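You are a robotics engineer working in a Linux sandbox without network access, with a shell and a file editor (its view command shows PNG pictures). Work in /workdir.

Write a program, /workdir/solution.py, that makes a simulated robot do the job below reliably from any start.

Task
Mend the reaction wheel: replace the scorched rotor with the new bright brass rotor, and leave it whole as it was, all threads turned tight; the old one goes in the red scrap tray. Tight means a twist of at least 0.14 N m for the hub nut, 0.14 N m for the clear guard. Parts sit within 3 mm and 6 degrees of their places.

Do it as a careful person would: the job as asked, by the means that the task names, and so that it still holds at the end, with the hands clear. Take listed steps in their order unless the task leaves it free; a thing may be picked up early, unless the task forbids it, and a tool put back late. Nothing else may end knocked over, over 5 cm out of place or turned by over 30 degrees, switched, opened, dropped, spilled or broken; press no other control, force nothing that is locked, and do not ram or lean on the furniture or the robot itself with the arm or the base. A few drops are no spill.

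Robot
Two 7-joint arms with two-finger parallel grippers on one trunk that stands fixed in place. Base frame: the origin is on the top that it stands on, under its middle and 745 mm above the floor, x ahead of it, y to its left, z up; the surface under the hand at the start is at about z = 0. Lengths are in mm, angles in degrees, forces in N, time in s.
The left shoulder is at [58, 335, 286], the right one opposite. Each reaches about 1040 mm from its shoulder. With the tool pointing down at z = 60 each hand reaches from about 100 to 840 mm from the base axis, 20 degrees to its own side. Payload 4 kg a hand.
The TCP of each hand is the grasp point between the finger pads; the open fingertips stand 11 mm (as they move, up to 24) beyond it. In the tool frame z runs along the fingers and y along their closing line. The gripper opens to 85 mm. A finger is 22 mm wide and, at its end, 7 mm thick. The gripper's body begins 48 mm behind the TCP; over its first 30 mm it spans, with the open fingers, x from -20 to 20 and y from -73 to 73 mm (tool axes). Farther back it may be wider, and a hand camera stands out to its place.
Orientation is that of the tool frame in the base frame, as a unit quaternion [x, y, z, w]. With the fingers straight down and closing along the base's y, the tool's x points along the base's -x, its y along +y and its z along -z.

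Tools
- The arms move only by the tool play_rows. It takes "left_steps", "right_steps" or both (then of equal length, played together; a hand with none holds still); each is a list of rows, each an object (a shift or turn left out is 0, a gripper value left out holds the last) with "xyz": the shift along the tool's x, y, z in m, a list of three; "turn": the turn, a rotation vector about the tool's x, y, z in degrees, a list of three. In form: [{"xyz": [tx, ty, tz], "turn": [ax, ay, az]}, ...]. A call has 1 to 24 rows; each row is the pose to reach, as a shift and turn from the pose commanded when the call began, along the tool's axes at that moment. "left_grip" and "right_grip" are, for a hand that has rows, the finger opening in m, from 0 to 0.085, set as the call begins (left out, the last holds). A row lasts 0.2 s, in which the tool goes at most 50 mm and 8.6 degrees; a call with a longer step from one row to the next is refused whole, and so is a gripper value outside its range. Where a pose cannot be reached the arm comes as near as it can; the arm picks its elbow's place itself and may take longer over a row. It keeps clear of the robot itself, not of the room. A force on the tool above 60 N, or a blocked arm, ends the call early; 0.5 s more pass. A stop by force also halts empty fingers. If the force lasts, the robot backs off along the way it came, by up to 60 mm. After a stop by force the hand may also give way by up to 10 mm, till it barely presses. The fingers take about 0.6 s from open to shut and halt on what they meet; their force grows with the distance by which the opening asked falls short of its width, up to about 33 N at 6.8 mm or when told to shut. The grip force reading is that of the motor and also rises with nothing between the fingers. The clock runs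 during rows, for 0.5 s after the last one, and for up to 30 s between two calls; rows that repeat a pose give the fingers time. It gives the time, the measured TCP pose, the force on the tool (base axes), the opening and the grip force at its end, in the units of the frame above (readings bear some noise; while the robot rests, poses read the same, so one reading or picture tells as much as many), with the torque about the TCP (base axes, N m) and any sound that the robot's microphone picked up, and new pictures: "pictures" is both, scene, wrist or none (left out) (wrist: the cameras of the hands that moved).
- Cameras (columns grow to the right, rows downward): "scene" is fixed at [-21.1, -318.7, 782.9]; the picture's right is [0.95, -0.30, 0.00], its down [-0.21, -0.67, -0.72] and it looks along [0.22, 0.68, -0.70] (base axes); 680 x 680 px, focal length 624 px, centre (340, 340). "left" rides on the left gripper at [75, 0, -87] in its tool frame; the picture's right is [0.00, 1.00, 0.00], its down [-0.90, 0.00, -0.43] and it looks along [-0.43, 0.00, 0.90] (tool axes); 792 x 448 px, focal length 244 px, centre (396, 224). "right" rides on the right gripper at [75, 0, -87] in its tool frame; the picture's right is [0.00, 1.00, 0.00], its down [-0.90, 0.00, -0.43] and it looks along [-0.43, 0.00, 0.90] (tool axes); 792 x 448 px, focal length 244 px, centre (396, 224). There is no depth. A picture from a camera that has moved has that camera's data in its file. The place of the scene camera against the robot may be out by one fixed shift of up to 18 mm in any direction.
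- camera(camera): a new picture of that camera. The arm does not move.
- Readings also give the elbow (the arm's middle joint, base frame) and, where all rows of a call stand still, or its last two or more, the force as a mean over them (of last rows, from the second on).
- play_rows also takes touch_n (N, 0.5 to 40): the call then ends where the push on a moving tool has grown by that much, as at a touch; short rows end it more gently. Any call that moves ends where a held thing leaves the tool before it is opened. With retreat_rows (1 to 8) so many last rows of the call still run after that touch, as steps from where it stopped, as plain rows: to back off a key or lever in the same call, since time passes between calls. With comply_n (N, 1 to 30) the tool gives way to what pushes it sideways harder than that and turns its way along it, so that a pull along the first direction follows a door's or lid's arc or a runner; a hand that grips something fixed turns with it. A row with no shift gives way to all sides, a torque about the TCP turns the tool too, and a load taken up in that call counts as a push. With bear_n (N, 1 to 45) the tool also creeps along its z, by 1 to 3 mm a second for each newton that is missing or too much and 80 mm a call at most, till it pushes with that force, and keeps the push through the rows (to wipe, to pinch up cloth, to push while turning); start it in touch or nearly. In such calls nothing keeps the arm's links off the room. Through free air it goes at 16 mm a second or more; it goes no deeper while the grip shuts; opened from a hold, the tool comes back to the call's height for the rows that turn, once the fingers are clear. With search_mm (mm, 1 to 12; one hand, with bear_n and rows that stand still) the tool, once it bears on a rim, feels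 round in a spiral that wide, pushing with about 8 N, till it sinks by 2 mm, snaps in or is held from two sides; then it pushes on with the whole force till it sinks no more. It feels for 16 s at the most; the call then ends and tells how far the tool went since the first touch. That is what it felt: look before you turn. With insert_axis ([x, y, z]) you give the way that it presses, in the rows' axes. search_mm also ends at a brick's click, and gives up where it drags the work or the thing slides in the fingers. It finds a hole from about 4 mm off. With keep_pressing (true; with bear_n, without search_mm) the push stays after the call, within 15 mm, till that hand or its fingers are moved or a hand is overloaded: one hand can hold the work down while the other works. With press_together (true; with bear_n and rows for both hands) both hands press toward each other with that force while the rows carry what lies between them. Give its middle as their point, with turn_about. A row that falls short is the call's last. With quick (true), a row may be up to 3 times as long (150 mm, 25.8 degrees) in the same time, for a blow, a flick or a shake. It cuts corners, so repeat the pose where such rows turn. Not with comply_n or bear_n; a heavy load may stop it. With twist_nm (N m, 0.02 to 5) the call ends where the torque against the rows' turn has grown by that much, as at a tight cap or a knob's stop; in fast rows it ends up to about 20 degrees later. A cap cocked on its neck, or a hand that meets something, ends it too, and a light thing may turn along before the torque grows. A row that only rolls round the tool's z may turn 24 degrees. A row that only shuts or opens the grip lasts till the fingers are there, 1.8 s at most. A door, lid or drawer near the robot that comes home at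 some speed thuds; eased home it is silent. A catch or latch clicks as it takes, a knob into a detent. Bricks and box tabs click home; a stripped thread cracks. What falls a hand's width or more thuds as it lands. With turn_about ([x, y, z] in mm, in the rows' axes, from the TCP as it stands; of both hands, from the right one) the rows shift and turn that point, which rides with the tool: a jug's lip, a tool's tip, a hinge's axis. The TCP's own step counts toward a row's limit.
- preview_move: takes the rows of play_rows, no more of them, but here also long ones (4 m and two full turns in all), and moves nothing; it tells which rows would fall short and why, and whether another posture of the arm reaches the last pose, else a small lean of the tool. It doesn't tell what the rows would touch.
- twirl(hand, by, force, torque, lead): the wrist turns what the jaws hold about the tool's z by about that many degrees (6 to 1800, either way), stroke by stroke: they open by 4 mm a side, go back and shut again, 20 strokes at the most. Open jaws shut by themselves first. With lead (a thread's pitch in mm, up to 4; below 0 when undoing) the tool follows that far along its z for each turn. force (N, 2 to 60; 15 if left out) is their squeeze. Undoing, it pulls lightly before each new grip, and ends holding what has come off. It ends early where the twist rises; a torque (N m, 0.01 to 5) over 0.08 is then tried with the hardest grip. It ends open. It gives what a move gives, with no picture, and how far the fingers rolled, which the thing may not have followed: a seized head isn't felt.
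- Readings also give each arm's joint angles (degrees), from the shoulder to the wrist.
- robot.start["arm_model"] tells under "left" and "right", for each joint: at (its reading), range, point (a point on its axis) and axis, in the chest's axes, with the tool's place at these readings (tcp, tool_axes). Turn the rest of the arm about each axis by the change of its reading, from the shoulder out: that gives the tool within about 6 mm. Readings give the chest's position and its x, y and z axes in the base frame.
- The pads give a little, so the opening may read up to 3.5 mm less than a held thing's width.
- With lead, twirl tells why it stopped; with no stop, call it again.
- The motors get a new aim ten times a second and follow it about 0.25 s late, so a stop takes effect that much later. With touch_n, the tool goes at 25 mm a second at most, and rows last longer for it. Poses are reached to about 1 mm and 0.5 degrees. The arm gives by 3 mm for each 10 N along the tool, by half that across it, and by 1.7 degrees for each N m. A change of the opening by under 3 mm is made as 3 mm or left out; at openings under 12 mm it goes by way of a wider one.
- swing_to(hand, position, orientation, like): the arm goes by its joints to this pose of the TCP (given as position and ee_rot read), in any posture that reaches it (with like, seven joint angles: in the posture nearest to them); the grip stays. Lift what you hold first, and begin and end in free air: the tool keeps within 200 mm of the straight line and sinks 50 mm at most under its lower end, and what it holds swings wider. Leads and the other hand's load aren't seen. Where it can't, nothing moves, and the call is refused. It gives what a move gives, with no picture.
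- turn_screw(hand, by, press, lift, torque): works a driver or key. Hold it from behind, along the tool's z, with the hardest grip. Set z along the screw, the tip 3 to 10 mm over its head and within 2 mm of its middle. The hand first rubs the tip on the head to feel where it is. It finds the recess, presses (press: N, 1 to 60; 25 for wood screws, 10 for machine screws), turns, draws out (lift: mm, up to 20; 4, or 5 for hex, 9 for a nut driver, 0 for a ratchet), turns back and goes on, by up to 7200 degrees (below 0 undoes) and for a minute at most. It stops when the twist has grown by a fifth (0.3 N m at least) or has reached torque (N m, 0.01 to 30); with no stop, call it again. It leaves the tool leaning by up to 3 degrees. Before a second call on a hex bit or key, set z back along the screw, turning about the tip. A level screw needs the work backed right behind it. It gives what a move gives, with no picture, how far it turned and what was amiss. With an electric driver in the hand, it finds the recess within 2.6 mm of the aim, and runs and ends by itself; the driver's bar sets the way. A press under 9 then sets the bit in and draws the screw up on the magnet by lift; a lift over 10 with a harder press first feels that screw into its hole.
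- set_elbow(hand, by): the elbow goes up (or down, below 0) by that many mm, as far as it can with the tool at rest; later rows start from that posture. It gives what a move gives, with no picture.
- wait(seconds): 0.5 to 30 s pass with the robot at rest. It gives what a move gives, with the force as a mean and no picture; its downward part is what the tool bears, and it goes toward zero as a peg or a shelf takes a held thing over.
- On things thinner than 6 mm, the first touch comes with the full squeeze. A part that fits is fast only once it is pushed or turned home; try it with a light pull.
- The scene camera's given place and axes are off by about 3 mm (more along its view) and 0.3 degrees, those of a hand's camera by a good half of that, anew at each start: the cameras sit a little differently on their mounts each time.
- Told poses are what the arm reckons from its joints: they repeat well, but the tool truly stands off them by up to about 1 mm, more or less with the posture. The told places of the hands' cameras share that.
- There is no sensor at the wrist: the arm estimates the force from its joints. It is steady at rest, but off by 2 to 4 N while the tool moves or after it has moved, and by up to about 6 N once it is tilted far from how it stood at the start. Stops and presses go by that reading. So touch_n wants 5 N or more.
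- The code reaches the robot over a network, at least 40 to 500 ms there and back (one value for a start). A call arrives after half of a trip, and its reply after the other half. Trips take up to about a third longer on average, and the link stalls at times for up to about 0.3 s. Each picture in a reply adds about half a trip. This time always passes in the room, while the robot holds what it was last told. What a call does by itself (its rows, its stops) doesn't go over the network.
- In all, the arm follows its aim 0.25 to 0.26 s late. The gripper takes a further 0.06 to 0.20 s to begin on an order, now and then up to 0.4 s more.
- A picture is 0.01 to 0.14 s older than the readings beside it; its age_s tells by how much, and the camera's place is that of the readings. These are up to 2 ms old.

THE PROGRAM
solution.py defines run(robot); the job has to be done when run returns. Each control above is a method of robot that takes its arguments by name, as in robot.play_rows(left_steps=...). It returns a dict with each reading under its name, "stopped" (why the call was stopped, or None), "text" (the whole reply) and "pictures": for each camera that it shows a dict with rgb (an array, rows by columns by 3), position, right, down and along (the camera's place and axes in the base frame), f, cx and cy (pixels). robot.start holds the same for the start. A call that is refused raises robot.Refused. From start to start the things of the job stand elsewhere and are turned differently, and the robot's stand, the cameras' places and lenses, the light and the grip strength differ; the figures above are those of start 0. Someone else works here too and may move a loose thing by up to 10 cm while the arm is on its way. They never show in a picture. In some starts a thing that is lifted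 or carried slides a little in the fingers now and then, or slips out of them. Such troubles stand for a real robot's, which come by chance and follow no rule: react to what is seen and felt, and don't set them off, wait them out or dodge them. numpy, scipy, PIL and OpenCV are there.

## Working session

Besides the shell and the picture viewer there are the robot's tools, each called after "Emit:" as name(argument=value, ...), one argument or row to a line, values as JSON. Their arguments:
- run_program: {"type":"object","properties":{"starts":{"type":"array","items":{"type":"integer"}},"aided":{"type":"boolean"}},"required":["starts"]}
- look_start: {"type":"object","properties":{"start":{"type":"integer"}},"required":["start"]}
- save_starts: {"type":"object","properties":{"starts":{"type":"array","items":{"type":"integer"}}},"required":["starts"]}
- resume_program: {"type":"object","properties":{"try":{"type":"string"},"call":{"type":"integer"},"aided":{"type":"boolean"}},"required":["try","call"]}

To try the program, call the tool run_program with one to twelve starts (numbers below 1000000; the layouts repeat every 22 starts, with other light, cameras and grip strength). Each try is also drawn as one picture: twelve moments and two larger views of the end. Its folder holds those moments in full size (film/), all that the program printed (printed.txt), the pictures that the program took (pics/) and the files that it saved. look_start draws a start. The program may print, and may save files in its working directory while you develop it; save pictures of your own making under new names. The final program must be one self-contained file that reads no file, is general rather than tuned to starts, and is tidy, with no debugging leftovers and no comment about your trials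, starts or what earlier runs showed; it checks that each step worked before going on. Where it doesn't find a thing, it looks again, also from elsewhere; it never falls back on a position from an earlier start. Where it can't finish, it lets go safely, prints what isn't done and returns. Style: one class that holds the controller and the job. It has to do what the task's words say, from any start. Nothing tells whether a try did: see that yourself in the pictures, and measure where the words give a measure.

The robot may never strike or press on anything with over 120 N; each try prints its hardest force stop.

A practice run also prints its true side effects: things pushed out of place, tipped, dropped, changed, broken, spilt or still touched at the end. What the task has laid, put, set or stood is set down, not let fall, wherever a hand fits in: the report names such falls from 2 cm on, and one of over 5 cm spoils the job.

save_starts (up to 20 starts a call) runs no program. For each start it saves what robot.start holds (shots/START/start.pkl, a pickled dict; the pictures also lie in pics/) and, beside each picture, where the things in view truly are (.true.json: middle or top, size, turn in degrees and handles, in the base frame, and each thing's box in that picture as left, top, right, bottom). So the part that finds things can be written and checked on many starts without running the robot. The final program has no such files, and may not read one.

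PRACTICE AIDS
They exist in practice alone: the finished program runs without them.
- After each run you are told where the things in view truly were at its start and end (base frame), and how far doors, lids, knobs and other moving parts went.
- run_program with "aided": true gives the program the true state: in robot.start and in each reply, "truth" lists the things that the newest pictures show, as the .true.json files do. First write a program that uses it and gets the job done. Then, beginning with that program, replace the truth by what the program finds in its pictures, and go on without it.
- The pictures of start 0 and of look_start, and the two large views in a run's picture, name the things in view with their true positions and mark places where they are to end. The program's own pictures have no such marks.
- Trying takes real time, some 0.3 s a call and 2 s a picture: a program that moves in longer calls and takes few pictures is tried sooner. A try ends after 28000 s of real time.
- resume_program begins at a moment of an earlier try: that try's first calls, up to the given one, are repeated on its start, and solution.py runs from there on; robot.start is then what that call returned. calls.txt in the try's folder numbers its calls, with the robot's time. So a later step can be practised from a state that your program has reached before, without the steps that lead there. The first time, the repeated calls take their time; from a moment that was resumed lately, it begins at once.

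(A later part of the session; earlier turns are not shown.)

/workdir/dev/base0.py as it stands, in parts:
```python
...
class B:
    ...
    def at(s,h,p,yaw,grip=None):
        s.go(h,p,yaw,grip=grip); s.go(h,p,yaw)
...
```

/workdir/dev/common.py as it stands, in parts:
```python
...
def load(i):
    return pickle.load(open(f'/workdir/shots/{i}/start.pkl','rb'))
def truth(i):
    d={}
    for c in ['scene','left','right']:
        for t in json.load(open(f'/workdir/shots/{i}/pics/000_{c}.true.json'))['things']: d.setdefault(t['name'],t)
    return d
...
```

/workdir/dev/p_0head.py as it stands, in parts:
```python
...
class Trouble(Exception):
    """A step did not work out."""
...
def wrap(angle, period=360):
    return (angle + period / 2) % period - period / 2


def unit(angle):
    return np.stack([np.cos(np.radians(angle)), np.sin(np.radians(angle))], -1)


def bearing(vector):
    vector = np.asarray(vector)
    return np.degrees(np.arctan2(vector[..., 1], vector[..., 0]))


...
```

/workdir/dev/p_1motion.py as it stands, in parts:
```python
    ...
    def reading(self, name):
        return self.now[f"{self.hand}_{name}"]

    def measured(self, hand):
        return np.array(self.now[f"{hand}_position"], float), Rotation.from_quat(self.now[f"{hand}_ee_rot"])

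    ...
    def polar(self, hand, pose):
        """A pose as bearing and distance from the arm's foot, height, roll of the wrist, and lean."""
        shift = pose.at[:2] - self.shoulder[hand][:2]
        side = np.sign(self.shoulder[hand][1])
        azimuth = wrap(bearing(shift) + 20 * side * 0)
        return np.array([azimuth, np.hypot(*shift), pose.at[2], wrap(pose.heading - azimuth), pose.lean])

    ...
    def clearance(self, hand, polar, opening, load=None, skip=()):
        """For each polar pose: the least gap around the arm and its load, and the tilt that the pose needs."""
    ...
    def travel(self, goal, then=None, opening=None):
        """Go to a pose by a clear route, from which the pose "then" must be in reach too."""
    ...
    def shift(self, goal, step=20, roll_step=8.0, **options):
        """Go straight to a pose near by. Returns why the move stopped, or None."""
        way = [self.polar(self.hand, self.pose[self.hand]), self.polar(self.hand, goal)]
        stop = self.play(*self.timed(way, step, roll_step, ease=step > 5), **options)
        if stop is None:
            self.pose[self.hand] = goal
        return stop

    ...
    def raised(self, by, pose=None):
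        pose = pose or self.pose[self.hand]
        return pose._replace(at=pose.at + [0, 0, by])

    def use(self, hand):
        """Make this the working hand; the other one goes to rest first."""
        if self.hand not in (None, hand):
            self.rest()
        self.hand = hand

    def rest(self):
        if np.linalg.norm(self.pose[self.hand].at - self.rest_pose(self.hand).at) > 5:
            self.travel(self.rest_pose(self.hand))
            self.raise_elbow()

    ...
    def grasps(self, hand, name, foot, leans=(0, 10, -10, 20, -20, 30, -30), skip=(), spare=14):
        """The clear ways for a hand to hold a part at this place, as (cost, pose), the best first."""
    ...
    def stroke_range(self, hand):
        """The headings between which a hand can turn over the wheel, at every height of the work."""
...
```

```bash
cd /workdir && cat dev/p_1motion.py
```

```text
    # ---------------------------------------------------------------- readings and rows

    def reading(self, name):
        return self.now[f"{self.hand}_{name}"]

    def measured(self, hand):
        return np.array(self.now[f"{hand}_position"], float), Rotation.from_quat(self.now[f"{hand}_ee_rot"])

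    def rows(self, places, turns):
        """The rows that lead from the commanded pose through these tool poses."""
        at, turn = self.aim[self.hand]
        shifts = turn.inv().apply(places - at) / 1000
        rolls = (turn.inv() * turns).as_rotvec(degrees=True)
        return [{"xyz": shift.tolist(), "turn": roll.tolist()} for shift, roll in zip(shifts, rolls)]

    def play(self, places, turns, opening=None, free=True, **limits):
        """Play tool poses, one a row, and keep track of the commanded pose. Returns why it stopped, or None."""
        hand, first = self.hand, 0
        while first < len(places):
            count = int(np.ceil((len(places) - first) / np.ceil((len(places) - first) / 24)))
            swept = np.degrees((self.aim[hand][1].inv() * turns[first:first + count]).magnitude())
            count = max(1, int(np.argmax(np.append(swept, 180) > 170)))
            last = first + count - 1
            order = {f"{hand}_steps": self.rows(places[first:last + 1], turns[first:last + 1]), **limits}
            if opening is not None:
                order[f"{hand}_grip"] = opening / 1000
            length = np.linalg.norm(places[last] - self.aim[hand][0])
            self.now = self.robot.play_rows(**order)
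            at, turn = self.measured(hand)
            stop = self.now["stopped"] or ("out of reach" if "out of reach" in self.now["text"] else None)
            if stop:
                self.aim[hand] = at, turn
            else:
                gain = min(0.3 + length / 400, 0.9) if free else 0
                error = (turns[last].inv() * turn).as_rotvec()
                self.aim[hand] = (places[last] + gain * (at - places[last]),
                                  turns[last] * Rotation.from_rotvec(error * min(gain, 0.4)))
            if self.held and opening is None and self.reading("gripper_width") < PARTS[self.held].width - 6:
                self.resync()
                raise Dropped(f"the {self.held} left the fingers")
            if stop:
                self.resync()
                return stop
            first = last + 1
        return None

    def resync(self):
        """Take the measured place and heading as the hand's pose, after a move that ended early."""
        at, turn = self.measured(self.hand)
        self.pose[self.hand] = Pose(at, float(bearing(turn.apply([0, 1, 0])) + 90), self.pose[self.hand].lean)

    def grip(self, opening):
        """Set the opening with the hand at rest, and return the width that is read."""
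        at, turn = self.aim[self.hand]
        self.play(np.array([at, at]), Rotation.concatenate([turn, turn]), opening=opening, free=False)
        return self.reading("gripper_width")

    # ---------------------------------------------------------------- the arm's shape and the room

    @staticmethod
    def fingertip(opening):
        """How far the fingertips stand beyond the TCP."""
        return np.interp(opening, [0, 28, 42, 56, 70, 85], [24.2, 23.8, 22.3, 19.8, 16, 11])

    def polar(self, hand, pose):
        """A pose as bearing and distance from the arm's foot, height, roll of the wrist, and lean."""
        shift = pose.at[:2] - self.shoulder[hand][:2]
        side = np.sign(self.shoulder[hand][1])
        azimuth = wrap(bearing(shift) + 20 * side * 0)
        return np.array([azimuth, np.hypot(*shift), pose.at[2], wrap(pose.heading - azimuth), pose.lean])

    def tool_poses(self, hand, polar):
        """Tool places and turns for polar poses, and the tilt that was added to bring the wrist in reach."""
        azimuth, radius, height, roll, lean = np.atleast_2d(polar).T
        places = np.c_[self.shoulder[hand][:2] + radius[:, None] * unit(azimuth), height]
        upright = Rotation.from_euler("ZXY", np.c_[azimuth + roll, np.full_like(roll, 180), lean], degrees=True)
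        across = np.c_[unit(azimuth + 90), np.zeros_like(roll)]
        tilt = np.zeros_like(roll)
        for _ in range(8):
            turns = Rotation.from_rotvec(across * tilt[:, None], degrees=True) * upright
            span = np.linalg.norm(places - HAND * turns.apply([0, 0, 1]) - self.shoulder[hand], axis=1)
            tilt = np.clip(tilt + (np.clip(span, NEAREST, FARTHEST) - span) / 5.4, -35, 35)
        return places, turns, tilt

    def elbows(self, hand, wrists):
        """Where the elbow stands, at its highest, for these wrist places."""
        line = wrists - self.shoulder[hand]
        span = np.linalg.norm(line, axis=1, keepdims=True)
        line = line / span
        up = [0, 0, 1] - line * line[:, 2:]
        along = (span ** 2 + UPPER_ARM ** 2 - FOREARM ** 2) / (2 * span)
        rise = np.sqrt(np.maximum(UPPER_ARM ** 2 - along ** 2, 0))
        return self.shoulder[hand] + along * line + rise * up / np.linalg.norm(up, axis=1, keepdims=True)

    def hand_balls(self, opening):
        """Balls (x, y, z, radius) in the tool frame that cover the hand."""
        tip, half = self.fingertip(opening), opening / 2
        balls = [(0, 0, -75, 34), (0, 0, -105, 40), (-40, 0, -100, 24), (84, 0, -97, 23), (55, 0, -112, 14)]
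        balls += [(0, 0, z, 41) for z in (-140, -180, -220, -260)] + [(0, 0, -HAND, 54)]
        for side in (-1, 1):
            balls += [(0, side * (half - 1), tip - 11, 11), (0, side * (half + 2), tip - 28, 13),
                      (0, side * (half + 10), tip - 60, 21), (0, side * (44 + half / 5), -90, 21),
                      (58, side * 24, -145, 26)]
        return np.array(balls, float)

    def rest_pose(self, hand):
        """Where an idle hand waits: high up, out on its own side."""
        side = np.sign(self.shoulder[hand][1])
        return Pose(np.array([self.shoulder[hand][0], self.shoulder[hand][1] + 380 * side, HIGH]), 90 * side, 0)

    @staticmethod
    def outside(*overshoots):
        """The distance to a solid, from how far a point lies beyond each of its pairs of faces."""
        overshoots = np.array(np.broadcast_arrays(*overshoots))
        return np.linalg.norm(np.maximum(overshoots, 0), axis=0) + np.minimum(overshoots.max(0), 0)

    @staticmethod
    def off_line(points, one, other):
        line = np.subtract(other, one)
        share = np.clip((points - one) @ line / (line @ line), 0, 1)
        return np.linalg.norm(points - one - share[..., None] * line, axis=-1)

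    def off_robot(self, hand, points):
        """The distance from points to the mast and to the other arm at rest."""
        x, y, z = np.moveaxis(points, -1, 0)
        other = HANDS[hand == "left"]
        shoulder = self.shoulder[other]
        elbow = self.elbows(other, self.rest_pose(other).at[None] + [0, 0, HAND])[0]
        return np.min([
            self.outside(np.hypot(x, y) - 51, z - 50),
            self.outside(np.hypot(x, y) - 42, z - 90),
            self.outside(abs(x + 25) - 98, abs(y) - 29, abs(z - 99) - 10),
            self.outside(np.hypot(x + 85, y) - 37, abs(z - 108) - 19),
            self.off_line(points, (-3, 0, 100), (-200, 0, 900)) - 22,
            self.off_line(points, shoulder * [1, 1, 0], shoulder) - 49,
            self.off_line(points, shoulder - [0, 0, 25], elbow) - 62], axis=0)

    def off_things(self, points, skip=()):
        """The distance from points to the things on the table, but for those to skip."""
        z = points[..., 2]
        gaps = [np.full(z.shape, 999.0)]
        if self.leaflet is not None:
            x, y = local(points, self.leaflet)
            face = (z * LEAFLET_RUN - y * LEAFLET_RISE) / np.hypot(LEAFLET_RUN, LEAFLET_RISE)
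            gaps.append(self.outside(abs(x) - LEAFLET_HALF, np.maximum(face, y - LEAFLET_FOOT), z - LEAFLET_RISE) - 12)
        if self.tray is not None and "tray" not in skip:
            x, y = local(points, self.tray)
            gaps.append(self.outside(abs(self.outside(abs(x) - 63, abs(y) - 48)) - 3, z - 30))
        if self.wheel is not None and "wheel" not in skip:
            x, y = local(points, self.wheel)
            gaps.append(self.outside(abs(x) - 60, abs(y) - 60, z - PLATE_TOP - 2))
            solids = [(41, 22), (22, 30), (5, SHAFT_TOP)]
            solids += [(PARTS[name].radius, PARTS[name].seat + PARTS[name].height) for name in self.stack]
            gaps += [self.outside(np.hypot(x, y) - radius, z - top) for radius, top in solids]
        for name, foot in self.loose.items():
            if name not in skip and name != self.held:
                out = np.linalg.norm(points[..., :2] - foot[:2], axis=-1)
                gaps.append(self.outside(out - PARTS[name].radius, z - foot[2] - PARTS[name].height))
        return np.min(gaps, axis=0)

    def clearance(self, hand, polar, opening, load=None, skip=()):
        """For each polar pose: the least gap around the arm and its load, and the tilt that the pose needs."""
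        places, turns, tilt = self.tool_poses(hand, polar)
        balls = self.hand_balls(opening)
        if load:
            part = PARTS[load]
            foot = self.fingertip(part.width) + part.tip
            balls = np.r_[balls, [(*(part.radius - 6) * unit(a), foot - 6, 6) for a in range(0, 360, 30)],
                          [(0, 0, foot - 6, 6)]]
        points = places[:, None] + np.einsum("nij,kj->nki", turns.as_matrix(), balls[:, :3])
        shoulder = self.shoulder[hand]
        own = self.off_line(points, shoulder * [1, 1, 0], shoulder) - 60
        gaps = np.min([self.off_robot(hand, points), self.off_things(points, skip), own], axis=0) - balls[:, 3]
        wrists = places - HAND * turns.apply([0, 0, 1])
        elbows = self.elbows(hand, wrists)
        share = np.linspace(0, 0.8, 5)[:, None]
        links = np.concatenate([elbows[:, None] + share * (end - elbows)[:, None] for end in (wrists, shoulder)], 1)
        link_gaps = np.minimum(self.off_robot(hand, links), self.off_things(links)) - 48
        return np.minimum(gaps.min(1), link_gaps.min(1)), tilt

    # ---------------------------------------------------------------- moves

    def timed(self, way, step, roll_step=8.0, ease=True):
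        """Tool poses along a polar way, one a row, of at most step mm each and gentle at both ends."""
        fine = np.concatenate([np.linspace(one, other, 30) for one, other in zip(way, way[1:])])
        places, turns, _ = self.tool_poses(self.hand, fine)
        cost = np.maximum(np.linalg.norm(np.diff(places, axis=0), axis=1) / step,
                          np.degrees((turns[:-1].inv() * turns[1:]).magnitude()) / roll_step)
        clock = np.r_[0, np.cumsum(cost + 1e-9)]
        ramp = [0.3, 0.65] if ease and clock[-1] > 2.5 else []
        beats = np.array(ramp + [1] * max(1, int(np.ceil(clock[-1] - 2 * sum(ramp)))) + ramp[::-1])
        times = np.cumsum(beats) / beats.sum() * clock[-1]
        return self.tool_poses(self.hand, np.array([np.interp(times, clock, column) for column in fine.T]).T)[:2]

    def reachable(self, way):
        """Whether the robot itself finds this polar way in reach."""
        places, turns = self.timed(way, 60, 25, ease=False)
        keep = np.unique(np.linspace(0, len(places) - 1, min(len(places), 24)).round().astype(int))
        at, turn = self.aim[self.hand]
        swept = np.degrees((turn.inv() * turns[keep]).magnitude())
        keep = keep[:max(1, int(np.argmax(np.append(swept, 180) > 170)))]
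        try:
            reply = self.robot.preview_move(**{f"{self.hand}_steps": self.rows(places[keep], turns[keep])})
        except self.robot.Refused:
            return True
        return "fall short" not in reply["text"]

    def routes(self, goal):
        """The polar ways from the hand's pose to a goal that keep clear of everything, the best first."""
        start, end = self.polar(self.hand, self.pose[self.hand]), self.polar(self.hand, goal)
        floor = max(start[2], end[2])
        ways = [[start, end]]
        for top in [floor] + [z for z in (floor + 40, floor + 90, 310, HIGH) if z > floor + 20]:
            rise, fall = (np.r_[pose[:2], top, pose[3:]] for pose in (start, end))
            ways.append([start, rise, fall, end])
            for bulge in (0, -90, 90, -200):
                for first, second in ((0.25, 0.75), (0.02, 0.5), (0.5, 0.98)):
                    out, back = rise + first * (fall - rise), rise + second * (fall - rise)
                    out[3], back[3] = rise[3], fall[3]
                    for via in (out, back):
                        via[1] = np.clip(via[1] + bulge, 200, 700)
                    ways.append([start, rise, out, back, fall, end])
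        opening = max(self.reading("gripper_width"), 20)
        ranked = []
        for way in ways:
            fine = np.concatenate([np.linspace(one, other, 120 // (len(way) - 1)) for one, other in zip(way, way[1:])])
            gaps, tilt = self.clearance(self.hand, fine, opening, self.held)
            if gaps.min() < min(3, gaps[0] - 1, gaps[-1] - 1) or abs(tilt).max() > 30:
                continue
            places = self.tool_poses(self.hand, fine)[0]
            steps = np.linalg.norm(np.diff(places, axis=0), axis=1) + 0.6 * abs(np.diff(fine[:, 3]))
            ranked.append((steps @ (1 + np.clip(25 - gaps[1:], 0, 25) ** 2 / 40 + abs(tilt[1:]) / 15), len(ranked), way))
        return [way for _, _, way in sorted(ranked)]

    def travel(self, goal, then=None, opening=None):
        """Go to a pose by a clear route, from which the pose "then" must be in reach too."""
        onward = [] if then is None else [self.polar(self.hand, then)]
        for attempt in range(3):
            for way in self.routes(goal)[:4]:
                if self.reachable(way + onward):
                    stop = self.play(*self.timed(way, 24 if self.held else 45), opening=opening)
                    if stop is None:
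                        self.pose[self.hand] = goal
                        return
                    break
            if attempt < 2:
                self.raise_elbow()
        raise Trouble("there is no clear way to " + str(np.round(goal.at)))

    def raise_elbow(self):
        try:
            self.now = self.robot.set_elbow(hand=self.hand, by=250)
        except self.robot.Refused:
            pass

    def shift(self, goal, step=20, roll_step=8.0, **options):
        """Go straight to a pose near by. Returns why the move stopped, or None."""
        way = [self.polar(self.hand, self.pose[self.hand]), self.polar(self.hand, goal)]
        stop = self.play(*self.timed(way, step, roll_step, ease=step > 5), **options)
        if stop is None:
            self.pose[self.hand] = goal
        return stop

    def settle(self, goal, step=20, **options):
        """Go straight to a pose near by, and try again till the hand stands within half a millimetre of it."""
        for _ in range(3):
            stop = self.shift(goal, step, **options)
            if stop or np.linalg.norm((self.measured(self.hand)[0] - goal.at) * [1, 1, 0.5]) < 0.6:
                break
        return stop

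    def raised(self, by, pose=None):
        pose = pose or self.pose[self.hand]
        return pose._replace(at=pose.at + [0, 0, by])

    def use(self, hand):
        """Make this the working hand; the other one goes to rest first."""
        if self.hand not in (None, hand):
            self.rest()
        self.hand = hand

    def rest(self):
        if np.linalg.norm(self.pose[self.hand].at - self.rest_pose(self.hand).at) > 5:
            self.travel(self.rest_pose(self.hand))
            self.raise_elbow()

    # ---------------------------------------------------------------- where and how to take a part

    def grasp_pose(self, name, foot, heading, lean=0):
        """The pose in which the hand holds a part whose foot is at this place."""
        part = PARTS[name]
        sine, cosine = np.sin(np.radians(lean)), np.cos(np.radians(lean))
        back = self.fingertip(part.width)
        return Pose(np.array([*foot[:2] - (back - 6) * sine * unit(heading),
                              foot[2] + part.tip + 11 * abs(sine) + back * cosine]), heading, lean)

    def grasps(self, hand, name, foot, leans=(0, 10, -10, 20, -20, 30, -30), skip=(), spare=14):
        """The clear ways for a hand to hold a part at this place, as (cost, pose), the best first."""
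        azimuth = bearing(foot[:2] - self.shoulder[hand][:2])
        poses = [self.grasp_pose(name, foot, azimuth + roll, lean) for lean in leans for roll in range(-150, 151, 10)]
        low = np.array([self.polar(hand, pose) for pose in poses])
        found = [self.clearance(hand, low + [0, 0, rise, 0, 0], PARTS[name].width + spare, skip=(name, *skip))
                 for rise in (0, 30, 60)]
        gaps, tilt = np.min([gap for gap, _ in found], axis=0), found[0][1]
        costs = np.clip(20 - gaps, 0, 20) + abs(low[:, 4]) + abs(low[:, 3]) / 30
        return [(costs[k], poses[k]) for k in np.argsort(costs) if gaps[k] > 2 and abs(tilt[k]) < 0.2]

    def stroke_range(self, hand):
        """The headings between which a hand can turn over the wheel, at every height of the work."""
        rolls = np.arange(-140, 141, 5)
        azimuth = bearing(self.wheel[:2] - self.shoulder[hand][:2])
        gaps = np.full(len(rolls), 999.0)
        for name, rise in (("guard", 0), ("guard", 10), ("nut", 0), ("disc", 0)):
            foot = np.array([*self.wheel[:2], PARTS[name].seat + rise])
            polar = [self.polar(hand, self.grasp_pose(name, foot, azimuth + roll)) for roll in rolls]
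            gap, tilt = self.clearance(hand, np.array(polar), PARTS[name].width + 14, skip=("wheel",))
            gaps = np.minimum(gaps, np.where(abs(tilt) < 0.2, gap, -1))
        spans = [(size * 5 + min(gaps[k:k + size + 1].min(), 15) * 2 - abs(rolls[k] + size * 2.5) / 4, k, size)
                 for size in (30, 24, 18, 12) for k in range(len(rolls) - size) if gaps[k:k + size + 1].min() > 4]
        if not spans:
            return None
        _, k, size = max(spans)
        return azimuth + rolls[k], azimuth + rolls[k + size]
```

```bash
cd /workdir && cat dev/common.py dev/t7.py dev/t6.py dev/build.sh dev/log.sh; cat dev/base0.py
```

```text
import pickle, json, numpy as np, cv2
from scipy.spatial.transform import Rotation as Rot
def load(i):
    return pickle.load(open(f'/workdir/shots/{i}/start.pkl','rb'))
def truth(i):
    d={}
    for c in ['scene','left','right']:
        for t in json.load(open(f'/workdir/shots/{i}/pics/000_{c}.true.json'))['things']: d.setdefault(t['name'],t)
    return d
def project(p,P):
    d=np.asarray(P,float)-p['position']
    z=d@p['along']
    return np.stack([p['cx']+p['f']*(d@p['right'])/z,p['cy']+p['f']*(d@p['down'])/z],-1)
def ray(p,u,v):
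    return np.asarray(p['along'])+np.asarray(p['right'])*(u-p['cx'])/p['f']+np.asarray(p['down'])*(v-p['cy'])/p['f']
def loadpic(path):
    p={k:(np.array(v) if isinstance(v,list) else v) for k,v in json.load(open(path[:-4]+'.json')).items()}
    p['rgb']=cv2.imread(path)[:,:,::-1].copy()
    return p
from common import *
import glob,time
src=''.join(open(f).read() for f in sorted(glob.glob('/workdir/dev/p_*.py')))
exec(src)
class R: pass
def make(i):
    r=R();r.start=load(i);m=Mender(r);t=truth(i)
    m.wheel=np.array([*t['wheel motor base']['centre'][:2],t['wheel motor base']['yaw']])
    m.tray=np.array([*t['scrap']['top'][:2],t['scrap']['yaw']])
    m.loose['brass rotor']=np.array([*t['bright brass rotor']['centre'][:2],0])
    if 'leaflet' in t:
        l=t['leaflet'];m.leaflet=np.array([*(l['centre'][:2]-96*unit(l['yaw']+90)),l['yaw']])
    return m
if __name__=='__main__':
  m=make(0)
  p,t,_=m.tool_poses('right',np.array([30,400,100,20,20.]));print(t.as_matrix().round(2), m.grasp_pose('nut',np.zeros(3),50,20))
  for i in range(22):
    m=make(i);o=[];t0=time.time()
    for h in HANDS:
        s=m.stroke_range(h);az=bearing(m.wheel[:2]-m.shoulder[h][:2])
        f=lambda g:'-' if not g else '%.0f/l%d'%(g[0][0],g[0][1].lean)
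        o.append('%s: stroke %s rotor %s brass %s tray %s'%(h[0],'-' if s is None else (np.array(s)-az).round(),f(m.grasps(h,'brass rotor',np.r_[m.wheel[:2],30],(0,),('wheel',))),f(m.grasps(h,'brass rotor',m.loose['brass rotor'])),f(m.grasps(h,'scorched rotor',np.r_[m.tray[:2],4],spare=8))))
    print(i,' | '.join(o),round(time.time()-t0,2))
from common import *
import glob
from scipy.optimize import least_squares
np.set_printoptions(precision=2,suppress=True,linewidth=200)
def rect(p,c,z,half,res):
    g=np.arange(-half,half+res/2,res);X,Y=np.meshgrid(c[0]+g,c[1]+g)
    uv=project(p,np.stack([X,Y,np.full_like(X,z)],-1)).astype(np.float32)
    return cv2.remap(p['rgb'],uv[...,0]-.5,uv[...,1]-.5,cv2.INTER_CUBIC)
def screws(p,c,yaw):
    res=.2;g=np.arange(-6,6.01,res);r=np.hypot(*np.meshgrid(g,g))
    T=cv2.GaussianBlur(np.where(r<1.7,0,np.where(r<4,1,.3)).astype(np.float32),(0,0),.6/res)
    out=[]
    for k in range(4):
        a=np.radians(yaw+45+90*k);e=np.array(c)+70.71*np.array([np.cos(a),np.sin(a)])
        im=rect(p,e,13,13,res).astype(np.float32).mean(2)
        m=cv2.matchTemplate(im,T,cv2.TM_CCOEFF_NORMED);_,v,_,(i,j)=cv2.minMaxLoc(m)
        if v>.6:
            xy=e+(np.array([i,j])-(m.shape[0]-1)/2)*res
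            out.append((k,project(p,[*xy,13]),v,xy))
    return out
views=[]
for n in ('009','011','013','016','018'):
    p=loadpic(f'/workdir/runs/003_start5/pics/{n}_right.png');s=screws(p,(140,85),-70);views.append((p,s));print(n,[(k,round(v,2),xy) for k,_,v,xy in s])
def res(x,free):
    out=[]
    for p,s in views:
        A=np.stack([p['right'],p['down'],p['along']],1)
        q=dict(p);q['position']=p['position']+A@x[3:6];B=A@Rot.from_rotvec(x[6:9],degrees=True).as_matrix();q['right'],q['down'],q['along']=B.T
        for k,uv,v,_ in s:
            a=np.radians(x[2]+45+90*k);P=[x[0]+x[10]*np.cos(a),x[1]+x[10]*np.sin(a),x[9]]
            out+=list((project(q,P)-uv)/.3)
    return np.r_[out,x[3:6]/1.5,x[6:9]/.2,(x[9]-13)/1,(x[10]-70.71)/free]
for free in (.01,2):
    r=least_squares(res,[140,85,-70,0,0,0,0,0,0,13,70.71],args=(free,));print(r.x,(r.fun[:-8]*.3).std(),np.abs(r.fun[:-8]*.3).max())
print(r.fun*.3)
cd /workdir; cat dev/p_*.py $1 > solution.py; python3 -m py_compile solution.py && rm -rf __pycache__ && wc -l solution.py
d=/workdir/runs/$(ls /workdir/runs | grep -E "^${1:-[0-9]}" | tail -1)
sed -e 's/ T=\[[^]]*\]//' -e 's/ stop=None//' -e 's/\.0\b//g' -e 's/ g=[0-9.]*//' -e 's/ [0-9]*r t=/ t=/' $d/printed.txt | cut -c1-150
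import numpy as np, cv2, pickle, time
from scipy.spatial.transform import Rotation as Rot
np.set_printoptions(precision=2,suppress=True,linewidth=200)
def down(yaw):
    return Rot.from_euler('z',yaw,degrees=True)*Rot.from_quat([0,1,0,0])
class B:
    def __init__(s,robot):
        s.r=robot; s.st=robot.start; s.n=0; s.t0=time.time()
    def pos(s,h): return np.array(s.st[h+'_position'],float)
    def rot(s,h): return Rot.from_quat(s.st[h+'_ee_rot'])
    def yaw(s,h):
        x=s.rot(h).apply([-1,0,0]); return np.degrees(np.arctan2(x[1],x[0]))
    def show(s,tag,h):
        t=s.st
        print(f"[{tag}] {time.time()-s.t0:.0f}r t={t['time']} p={s.pos(h)} yaw={s.yaw(h):.1f} F={t[h+'_wrist_force']} T={t[h+'_wrist_torque']} w={t[h+'_gripper_width']} g={t[h+'_grip_force']} stop={str(t['stopped'])[:110]}")
        known=('time','left_','right_','chest ','right joints','left joints','stopped')
        for l in t['text'].split('\n'):
            if not l.startswith(known): print('     >',l[:600])
    def rows(s,h,p,R,step=40,ang=8,n=None):
        R0=s.rot(h); d=R0.inv().apply(np.asarray(p,float)-s.pos(h)); rv=(R0.inv()*R).as_rotvec(degrees=True)
        n=n or int(max(1,np.ceil(np.linalg.norm(d)/step),np.ceil(np.linalg.norm(rv)/ang)))
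        return [{'xyz':list(d*k/n/1000),'turn':list(rv*k/n)} for k in range(1,n+1)]
    def play(s,h,rows,grip=None,tag='play',**kw):
        a={h+'_steps':rows}
        if grip is not None: a[h+'_grip']=grip/1000
        s.st=s.r.play_rows(**a,**kw); s.show(tag,h); return s.st
    def go(s,h,p,yaw=None,grip=None,step=40,R=None,hold=0,**kw):
        R=R if R is not None else (s.rot(h) if yaw is None else down(yaw))
        rows=s.rows(h,p,R,step)
        rows=rows+[rows[-1]]*hold
        return s.play(h,rows,grip,tag='go',**kw)
    def grip(s,h,w,n=4): return s.play(h,[{}]*n,w,tag='grip')
    def pic(s,c,name):
        r=s.r.camera(camera=c); p=r['pictures'][c]
        pickle.dump({'pic':p,'st':{k:v for k,v in r.items() if k!='pictures'}},open(name+'.pkl','wb'))
        return p
    def call(s,name,h,**kw):
        s.st=getattr(s.r,name)(hand=h,**kw); s.show(name+str(kw),h); return s.st
    def truth(s,c='right',names=('clear guard','hub nut','encoder disc','scorched rotor','bright brass rotor','wheel motor base')):
        r=s.r.camera(camera=c)
        T={t['name']:t for t in r['truth']}
        print('     T', ' | '.join(f"{n.split()[-2]} {T[n]['centre']} y{T[n]['yaw']} t{T[n]['tilt']} {T[n]['foot_top_z']}" for n in names if n in T))
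        return T
    def at(s,h,p,yaw,grip=None):
        s.go(h,p,yaw,grip=grip); s.go(h,p,yaw)
    def axis(s,c,yaw):
        p=dict(s.r.camera(camera='right')['pictures']['right'])
        A=np.stack([p['right'],p['down'],p['along']],1)
        p['position']=p['position']+A@[.4,1.87,1.94];p['right'],p['down'],p['along']=(A@Rot.from_rotvec([.03,-.02,.17],degrees=True).as_matrix()).T
        res=.1;g=np.arange(-6,6.01,res);r=np.hypot(*np.meshgrid(g,g))
        T=cv2.GaussianBlur(np.where(r<1.7,0,np.where(r<4,1,.3)).astype(np.float32),(0,0),.6/res)
        P=[];Q=[]
        for k in range(4):
            a=np.radians(yaw+45+90*k);e=np.array(c)+70.71*np.array([np.cos(a),np.sin(a)])
            g=np.arange(-14,14+res/2,res);X,Y=np.meshgrid(e[0]+g,e[1]+g);d=np.stack([X,Y,np.full_like(X,13.46)],-1)-p['position'];z=d@p['along']
            im=cv2.remap(p['rgb'],(p['cx']-.5+p['f']*(d@p['right'])/z).astype(np.float32),(p['cy']-.5+p['f']*(d@p['down'])/z).astype(np.float32),cv2.INTER_CUBIC).astype(np.float32).mean(2)
            m=cv2.matchTemplate(im,T,cv2.TM_CCOEFF_NORMED);_,v,_,(i,j)=cv2.minMaxLoc(m)
            if v>.68: P.append(complex(*(e+(np.array([i,j])-(m.shape[0]-1)/2)*res)));Q.append(70.71*np.exp(1j*a))
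        P=np.array(P);Q=np.array(Q);u=np.sum((P-P.mean())*np.conj(Q-Q.mean()));u/=abs(u);c=P.mean()-u*Q.mean()
        print('   axis',len(P),np.round(c,2),round(yaw+np.degrees(np.angle(u)),2),np.abs(P-c-u*Q))
        return np.array([c.real,c.imag]),yaw+np.degrees(np.angle(u))
    def fine(s,h,p,yaw,grip=None):
        s.go(h,p,yaw,grip=grip)
        for k in range(2):
            if np.abs(s.pos(h)-p)[:2].max()<.4 and abs(s.pos(h)-p)[2]<.8: break
            s.go(h,(s.pos(h)+p)/2,yaw)
    def lower(s,h,xy,z0,z1,yaw,n=6):
        s.fine(h,[*xy,z0],yaw); s.go(h,[*xy,z1],yaw,step=2.5,touch_n=n)
    def centre(s,h,xy,z,yaw,w):
        s.go(h,[*xy,z+50],yaw+90,grip=w+20); s.fine(h,[*xy,z],yaw+90); s.grip(h,0,1); s.grip(h,w+20,1)
        s.fine(h,[*xy,z],yaw); s.grip(h,0,1)
```

View /workdir/start0/pics/000_scene.png

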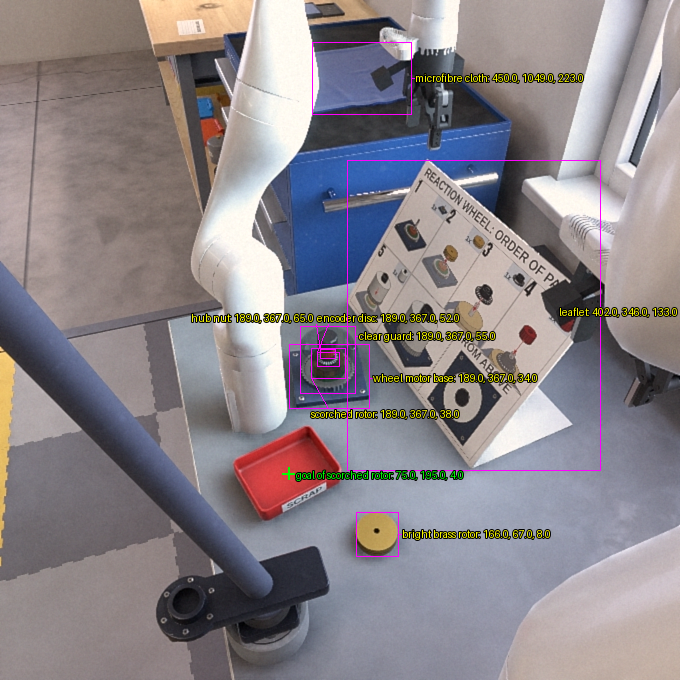

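View /workdir/start0/pics/000_right.png

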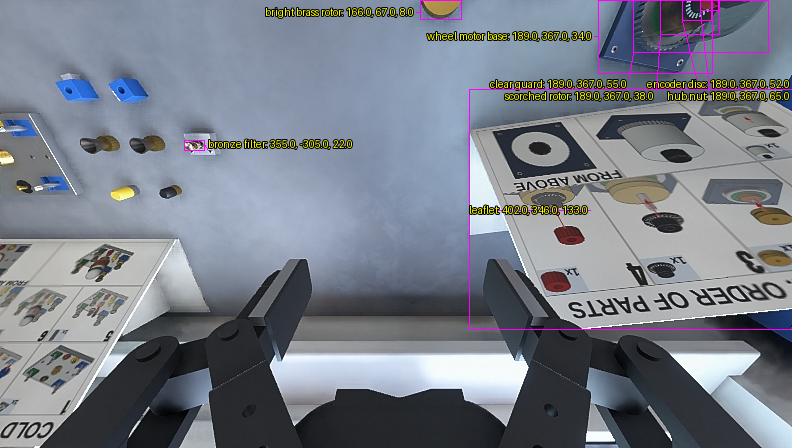

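```bash
cd /workdir && nproc && free -g && cd dev && python3 -c "
from common import *
np.set_printoptions(precision=0,suppress=True,linewidth=200)
for i in range(22):
    s=load(i);t=truth(i)
    f=lambda n:(np.array(t[n].get('centre',t[n].get('top'))[:2]),round(t[n]['yaw'])) if n in t else None
    print(i,'L',np.array(s['left_position']),'R',np.array(s['right_position']),'wheel',f('wheel motor base'),'brass',f('bright brass rotor')[0],'tray',f('scrap'),'leaf',f('leaflet'), 'scene',s['pictures']['scene']['position'])
"
```

```text
2
               total        used        free      shared  buff/cache   available
Mem:               3           0           3           0           0           3
Swap:              0           0           0
0 L [439. 611. 292.] R [376.   8. 335.] wheel (array([189., 367.]), -99) brass [166.  67.] tray (array([ 75., 195.]), 14) leaf (array([402., 346.]), -82) scene [ -21. -319.  783.]
1 L [364. 517. 364.] R [372.  51. 325.] wheel (array([249., 186.]), -112) brass [ 29. 200.] tray (array([371., 427.]), -118) leaf (array([383., -12.]), -126) scene [-195.  418. 1319.]
2 L [455. -67. 383.] R [ 377. -502.  367.] wheel (array([  53., -179.]), 92) brass [ 170. -223.] tray (array([ 208., -478.]), 67) leaf None scene [497. 290. 721.]
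3 L [411. 512. 280.] R [376.  10. 302.] wheel (array([247., 320.]), -174) brass [ 78. 194.] tray (array([340., 503.]), -132) leaf (array([365., 101.]), -144) scene [ 399. 1097.  446.]
4 L [395. 599. 341.] R [375.  33. 253.] wheel (array([179., 140.]), -119) brass [ 11. 160.] tray (array([209., 342.]), 133) leaf (array([474., 152.]), -74) scene [-122.  112. 1061.]
5 L [443. 484. 297.] R [373.  50. 333.] wheel (array([140.,  85.]), -70) brass [ 55. 203.] tray (array([284., 310.]), -105) leaf (array([393.,  18.]), -132) scene [-104.  241.  926.]
6 L [360. 514. 346.] R [374.  35. 320.] wheel (array([179., 223.]), -168) brass [  8. 184.] tray (array([301., 400.]), -159) leaf (array([426.,   6.]), -121) scene [ -12.  232. 1014.]
7 L [411. 450. 296.] R [376.  13. 307.] wheel (array([282., 233.]), 171) brass [171. 362.] tray (array([365., 411.]), -149) leaf (array([462.,  51.]), -142) scene [109. 636. 931.]
8 L [451. 634. 302.] R [376.  19. 333.] wheel (array([258., 322.]), -120) brass [  4. 240.] tray (array([337., 516.]), -119) leaf (array([370.,  82.]), -126) scene [ -54.  737. 1348.]
9 L [362. 104. 371.] R [ 484. -247.  280.] wheel (array([140.,  21.]), 98) brass [278.   0.] tray (array([ 148., -182.]), 93) leaf None scene [ 276. -158. 1017.]
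10 L [455. -68. 366.] R [ 448. -513.  311.] wheel (array([   1., -583.]), 104) brass [ 239. -321.] tray (array([ 161., -551.]), 83) leaf None scene [ 288. -509. 1047.]
11 L [452. 502. 307.] R [373.  50. 328.] wheel (array([261., 220.]), -177) brass [112. 146.] tray (array([354., 411.]), -144) leaf (array([519., 118.]), -122) scene [-11. 294. 952.]
12 L [384. 552. 310.] R [372.  53. 316.] wheel (array([265., 308.]), -102) brass [ 66. 172.] tray (array([276., 576.]), -140) leaf (array([472., 185.]), -139) scene [-470.  107.  648.]
13 L [456. -62. 362.] R [ 387. -502.  350.] wheel (array([   6., -141.]), 87) brass [ 212. -161.] tray (array([ 233., -354.]), 95) leaf None scene [ 460. -192.  991.]
14 L [407. 633. 286.] R [371.  59. 253.] wheel (array([344., 312.]), -105) brass [ 40. 132.] tray (array([306., 542.]), -125) leaf (array([474.,  79.]), -134) scene [-95. 293. 940.]
15 L [420. 624. 323.] R [375.  35. 383.] wheel (array([330., 275.]), -112) brass [ 67. 192.] tray (array([218., 415.]), -144) leaf (array([501., 124.]), -144) scene [ 396. 1060.  626.]
16 L [433. 467. 331.] R [376.  10. 332.] wheel (array([358., 367.]), -162) brass [175. 240.] tray (array([309., 598.]), -104) leaf (array([508., 171.]), -142) scene [ 126.  613. 1031.]
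17 L [436. 613. 296.] R [372.  55. 288.] wheel (array([243., 153.]), -116) brass [ 93. -20.] tray (array([ 70., 134.]), 103) leaf (array([492., 202.]), -88) scene [ -20.    5. 1038.]
18 L [404. 443. 350.] R [376.  13. 300.] wheel (array([271., 233.]), -111) brass [ 59. 214.] tray (array([406., 423.]), -174) leaf (array([458.,  48.]), -153) scene [ 633. 1122.  904.]
19 L [396. 547. 298.] R [373.  46. 339.] wheel (array([195., 220.]), -123) brass [312. 331.] tray (array([406., 453.]), -143) leaf (array([449., 111.]), -139) scene [ 416. 1208.  878.]
20 L [412. 579. 299.] R [376.  26. 382.] wheel (array([175., 239.]), -46) brass [  2. 174.] tray (array([254., 404.]), -164) leaf (array([344., 119.]), -142) scene [-375.  358.  757.]
21 L [368. 508. 335.] R [374.  32. 307.] wheel (array([162., 194.]), -132) brass [211. 346.] tray (array([334., 483.]), -122) leaf (array([438.,  51.]), -140) scene [ 311. 1094. 1046.]
```

```bash
cd /workdir && python3 - <<'E'
p='dev/p_1motion.py';s=open(p).read()
s=s.replace("""        side = np.sign(self.shoulder[hand][1])
        azimuth = wrap(bearing(shift) + 20 * side * 0)
""","""        azimuth = bearing(shift)
""")
open(p,'w').write(s)
E
cat > dev/dbg_survey.py <<'E'


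import time, pickle
np.set_printoptions(precision=1, suppress=True, linewidth=200)
class Dbg(Mender):
    t0 = time.time()
    T = {}
    def say(self, *a):
        print(f"[{time.time()-self.t0:.0f}r t={self.now['time']}]", *a, flush=True)
    def snap(self, cam, tag):
        r = self.robot.camera(camera=cam)
        for t in r.get('truth', []): self.T[t['name']] = t
        pickle.dump({'pic': r['pictures'][cam], 'cam': cam, 'st': {k: v for k, v in r.items() if k != 'pictures'}}, open(f'{tag}.pkl', 'wb'))
        self.say('snap', tag, self.measured(self.hand)[0], self.reading('elbow'), self.reading('joint angles'))
    def play(self, *a, **k):
        stop = super().play(*a, **k)
        if stop: self.say('STOP', stop, self.now['text'][-400:])
        return stop
    def reachable(self, way):
        ok = super().reachable(way)
        if not ok: self.say('not reachable', np.array(way))
        return ok
    def hover(self, xy, heading, height):
        for z in (height, height + 40, height + 90, height + 160):
            for back in (75, 40, 0):
                pose = Pose(np.array([*xy - back * unit(heading), z]), heading, 0)
                gap, tilt = self.clearance(self.hand, self.polar(self.hand, pose), 85)
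                if gap[0] > 10 and abs(tilt[0]) < 15 and abs(self.polar(self.hand, pose)[3]) < 160:
                    return self.travel(pose)
        raise Trouble('no hover')
    def go(self):
        for t in self.now.get('truth', []): self.T[t['name']] = t
        side = {h: np.sign(self.shoulder[h][1]) for h in HANDS}
        for hand in sorted(HANDS, key=lambda h: side[h] * self.pose[h].at[1]):
            self.use(hand)
            self.shift(self.raised(HIGH - self.pose[hand].at[2]), 40)
            self.snap(hand, f'up_{hand}')
            self.travel(Pose(np.array([230, 250 * side[hand], HIGH]), 0, 0))
            self.snap(hand, f'back_{hand}')
        self.rest()
        self.snap('scene', 'scene')
        t = self.T
        self.say(sorted(t))
        self.wheel = np.array([*t['wheel motor base']['centre'][:2], t['wheel motor base']['yaw']])
        self.tray = np.array([*t['scrap']['top'][:2], t['scrap']['yaw']])
        brass = self.loose['brass rotor'] = np.array([*t['bright brass rotor']['centre'][:2], 0])
        if 'leaflet' in t and self.wheel[1] > 50:
            l = t['leaflet']; self.leaflet = np.array([*(l['centre'][:2] - 96 * unit(l['yaw'] + 90)), l['yaw']])
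        spans = {h: self.stroke_range(h) for h in HANDS}
        main = max(HANDS, key=lambda h: -1 if spans[h] is None else spans[h][1] - spans[h][0] + (h == 'right'))
        lo, hi = spans[main]
        self.say('main', main, lo, hi)
        self.use(main)
        for k, heading in enumerate((lo, (lo + hi) / 2, hi)):
            try:
                self.travel(Pose(np.array([*self.wheel[:2], 135]), heading, 0)); self.snap(main, f'wheel{k}')
            except Trouble as e: self.say('TROUBLE wheel', e)
        jobs = []
        for tag, name, foot in (('brass', 'brass rotor', brass), ('tray', 'scorched rotor', np.r_[self.tray[:2], 4])):
            opts = [(c + 8 * (h != main), k, h, p) for h in HANDS for k, (c, p) in enumerate(self.grasps(h, name, foot, spare=8)[:1])]
            jobs.append((tag, foot, *min(opts, key=lambda o: o[0])[2:]))
        for tag, foot, h, p in sorted(jobs, key=lambda j: j[2] != main):
            try:
                self.use(h); self.say(tag, h, p)
                self.hover(foot[:2], p.heading, 100 if tag == 'brass' else 140); self.snap(h, tag)
            except Trouble as e: self.say('TROUBLE', tag, e)
        self.say('end')

def run(robot):
    Dbg(robot).go()
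E
sh dev/build.sh dev/dbg_survey.py
```

```text
472 solution.py
```

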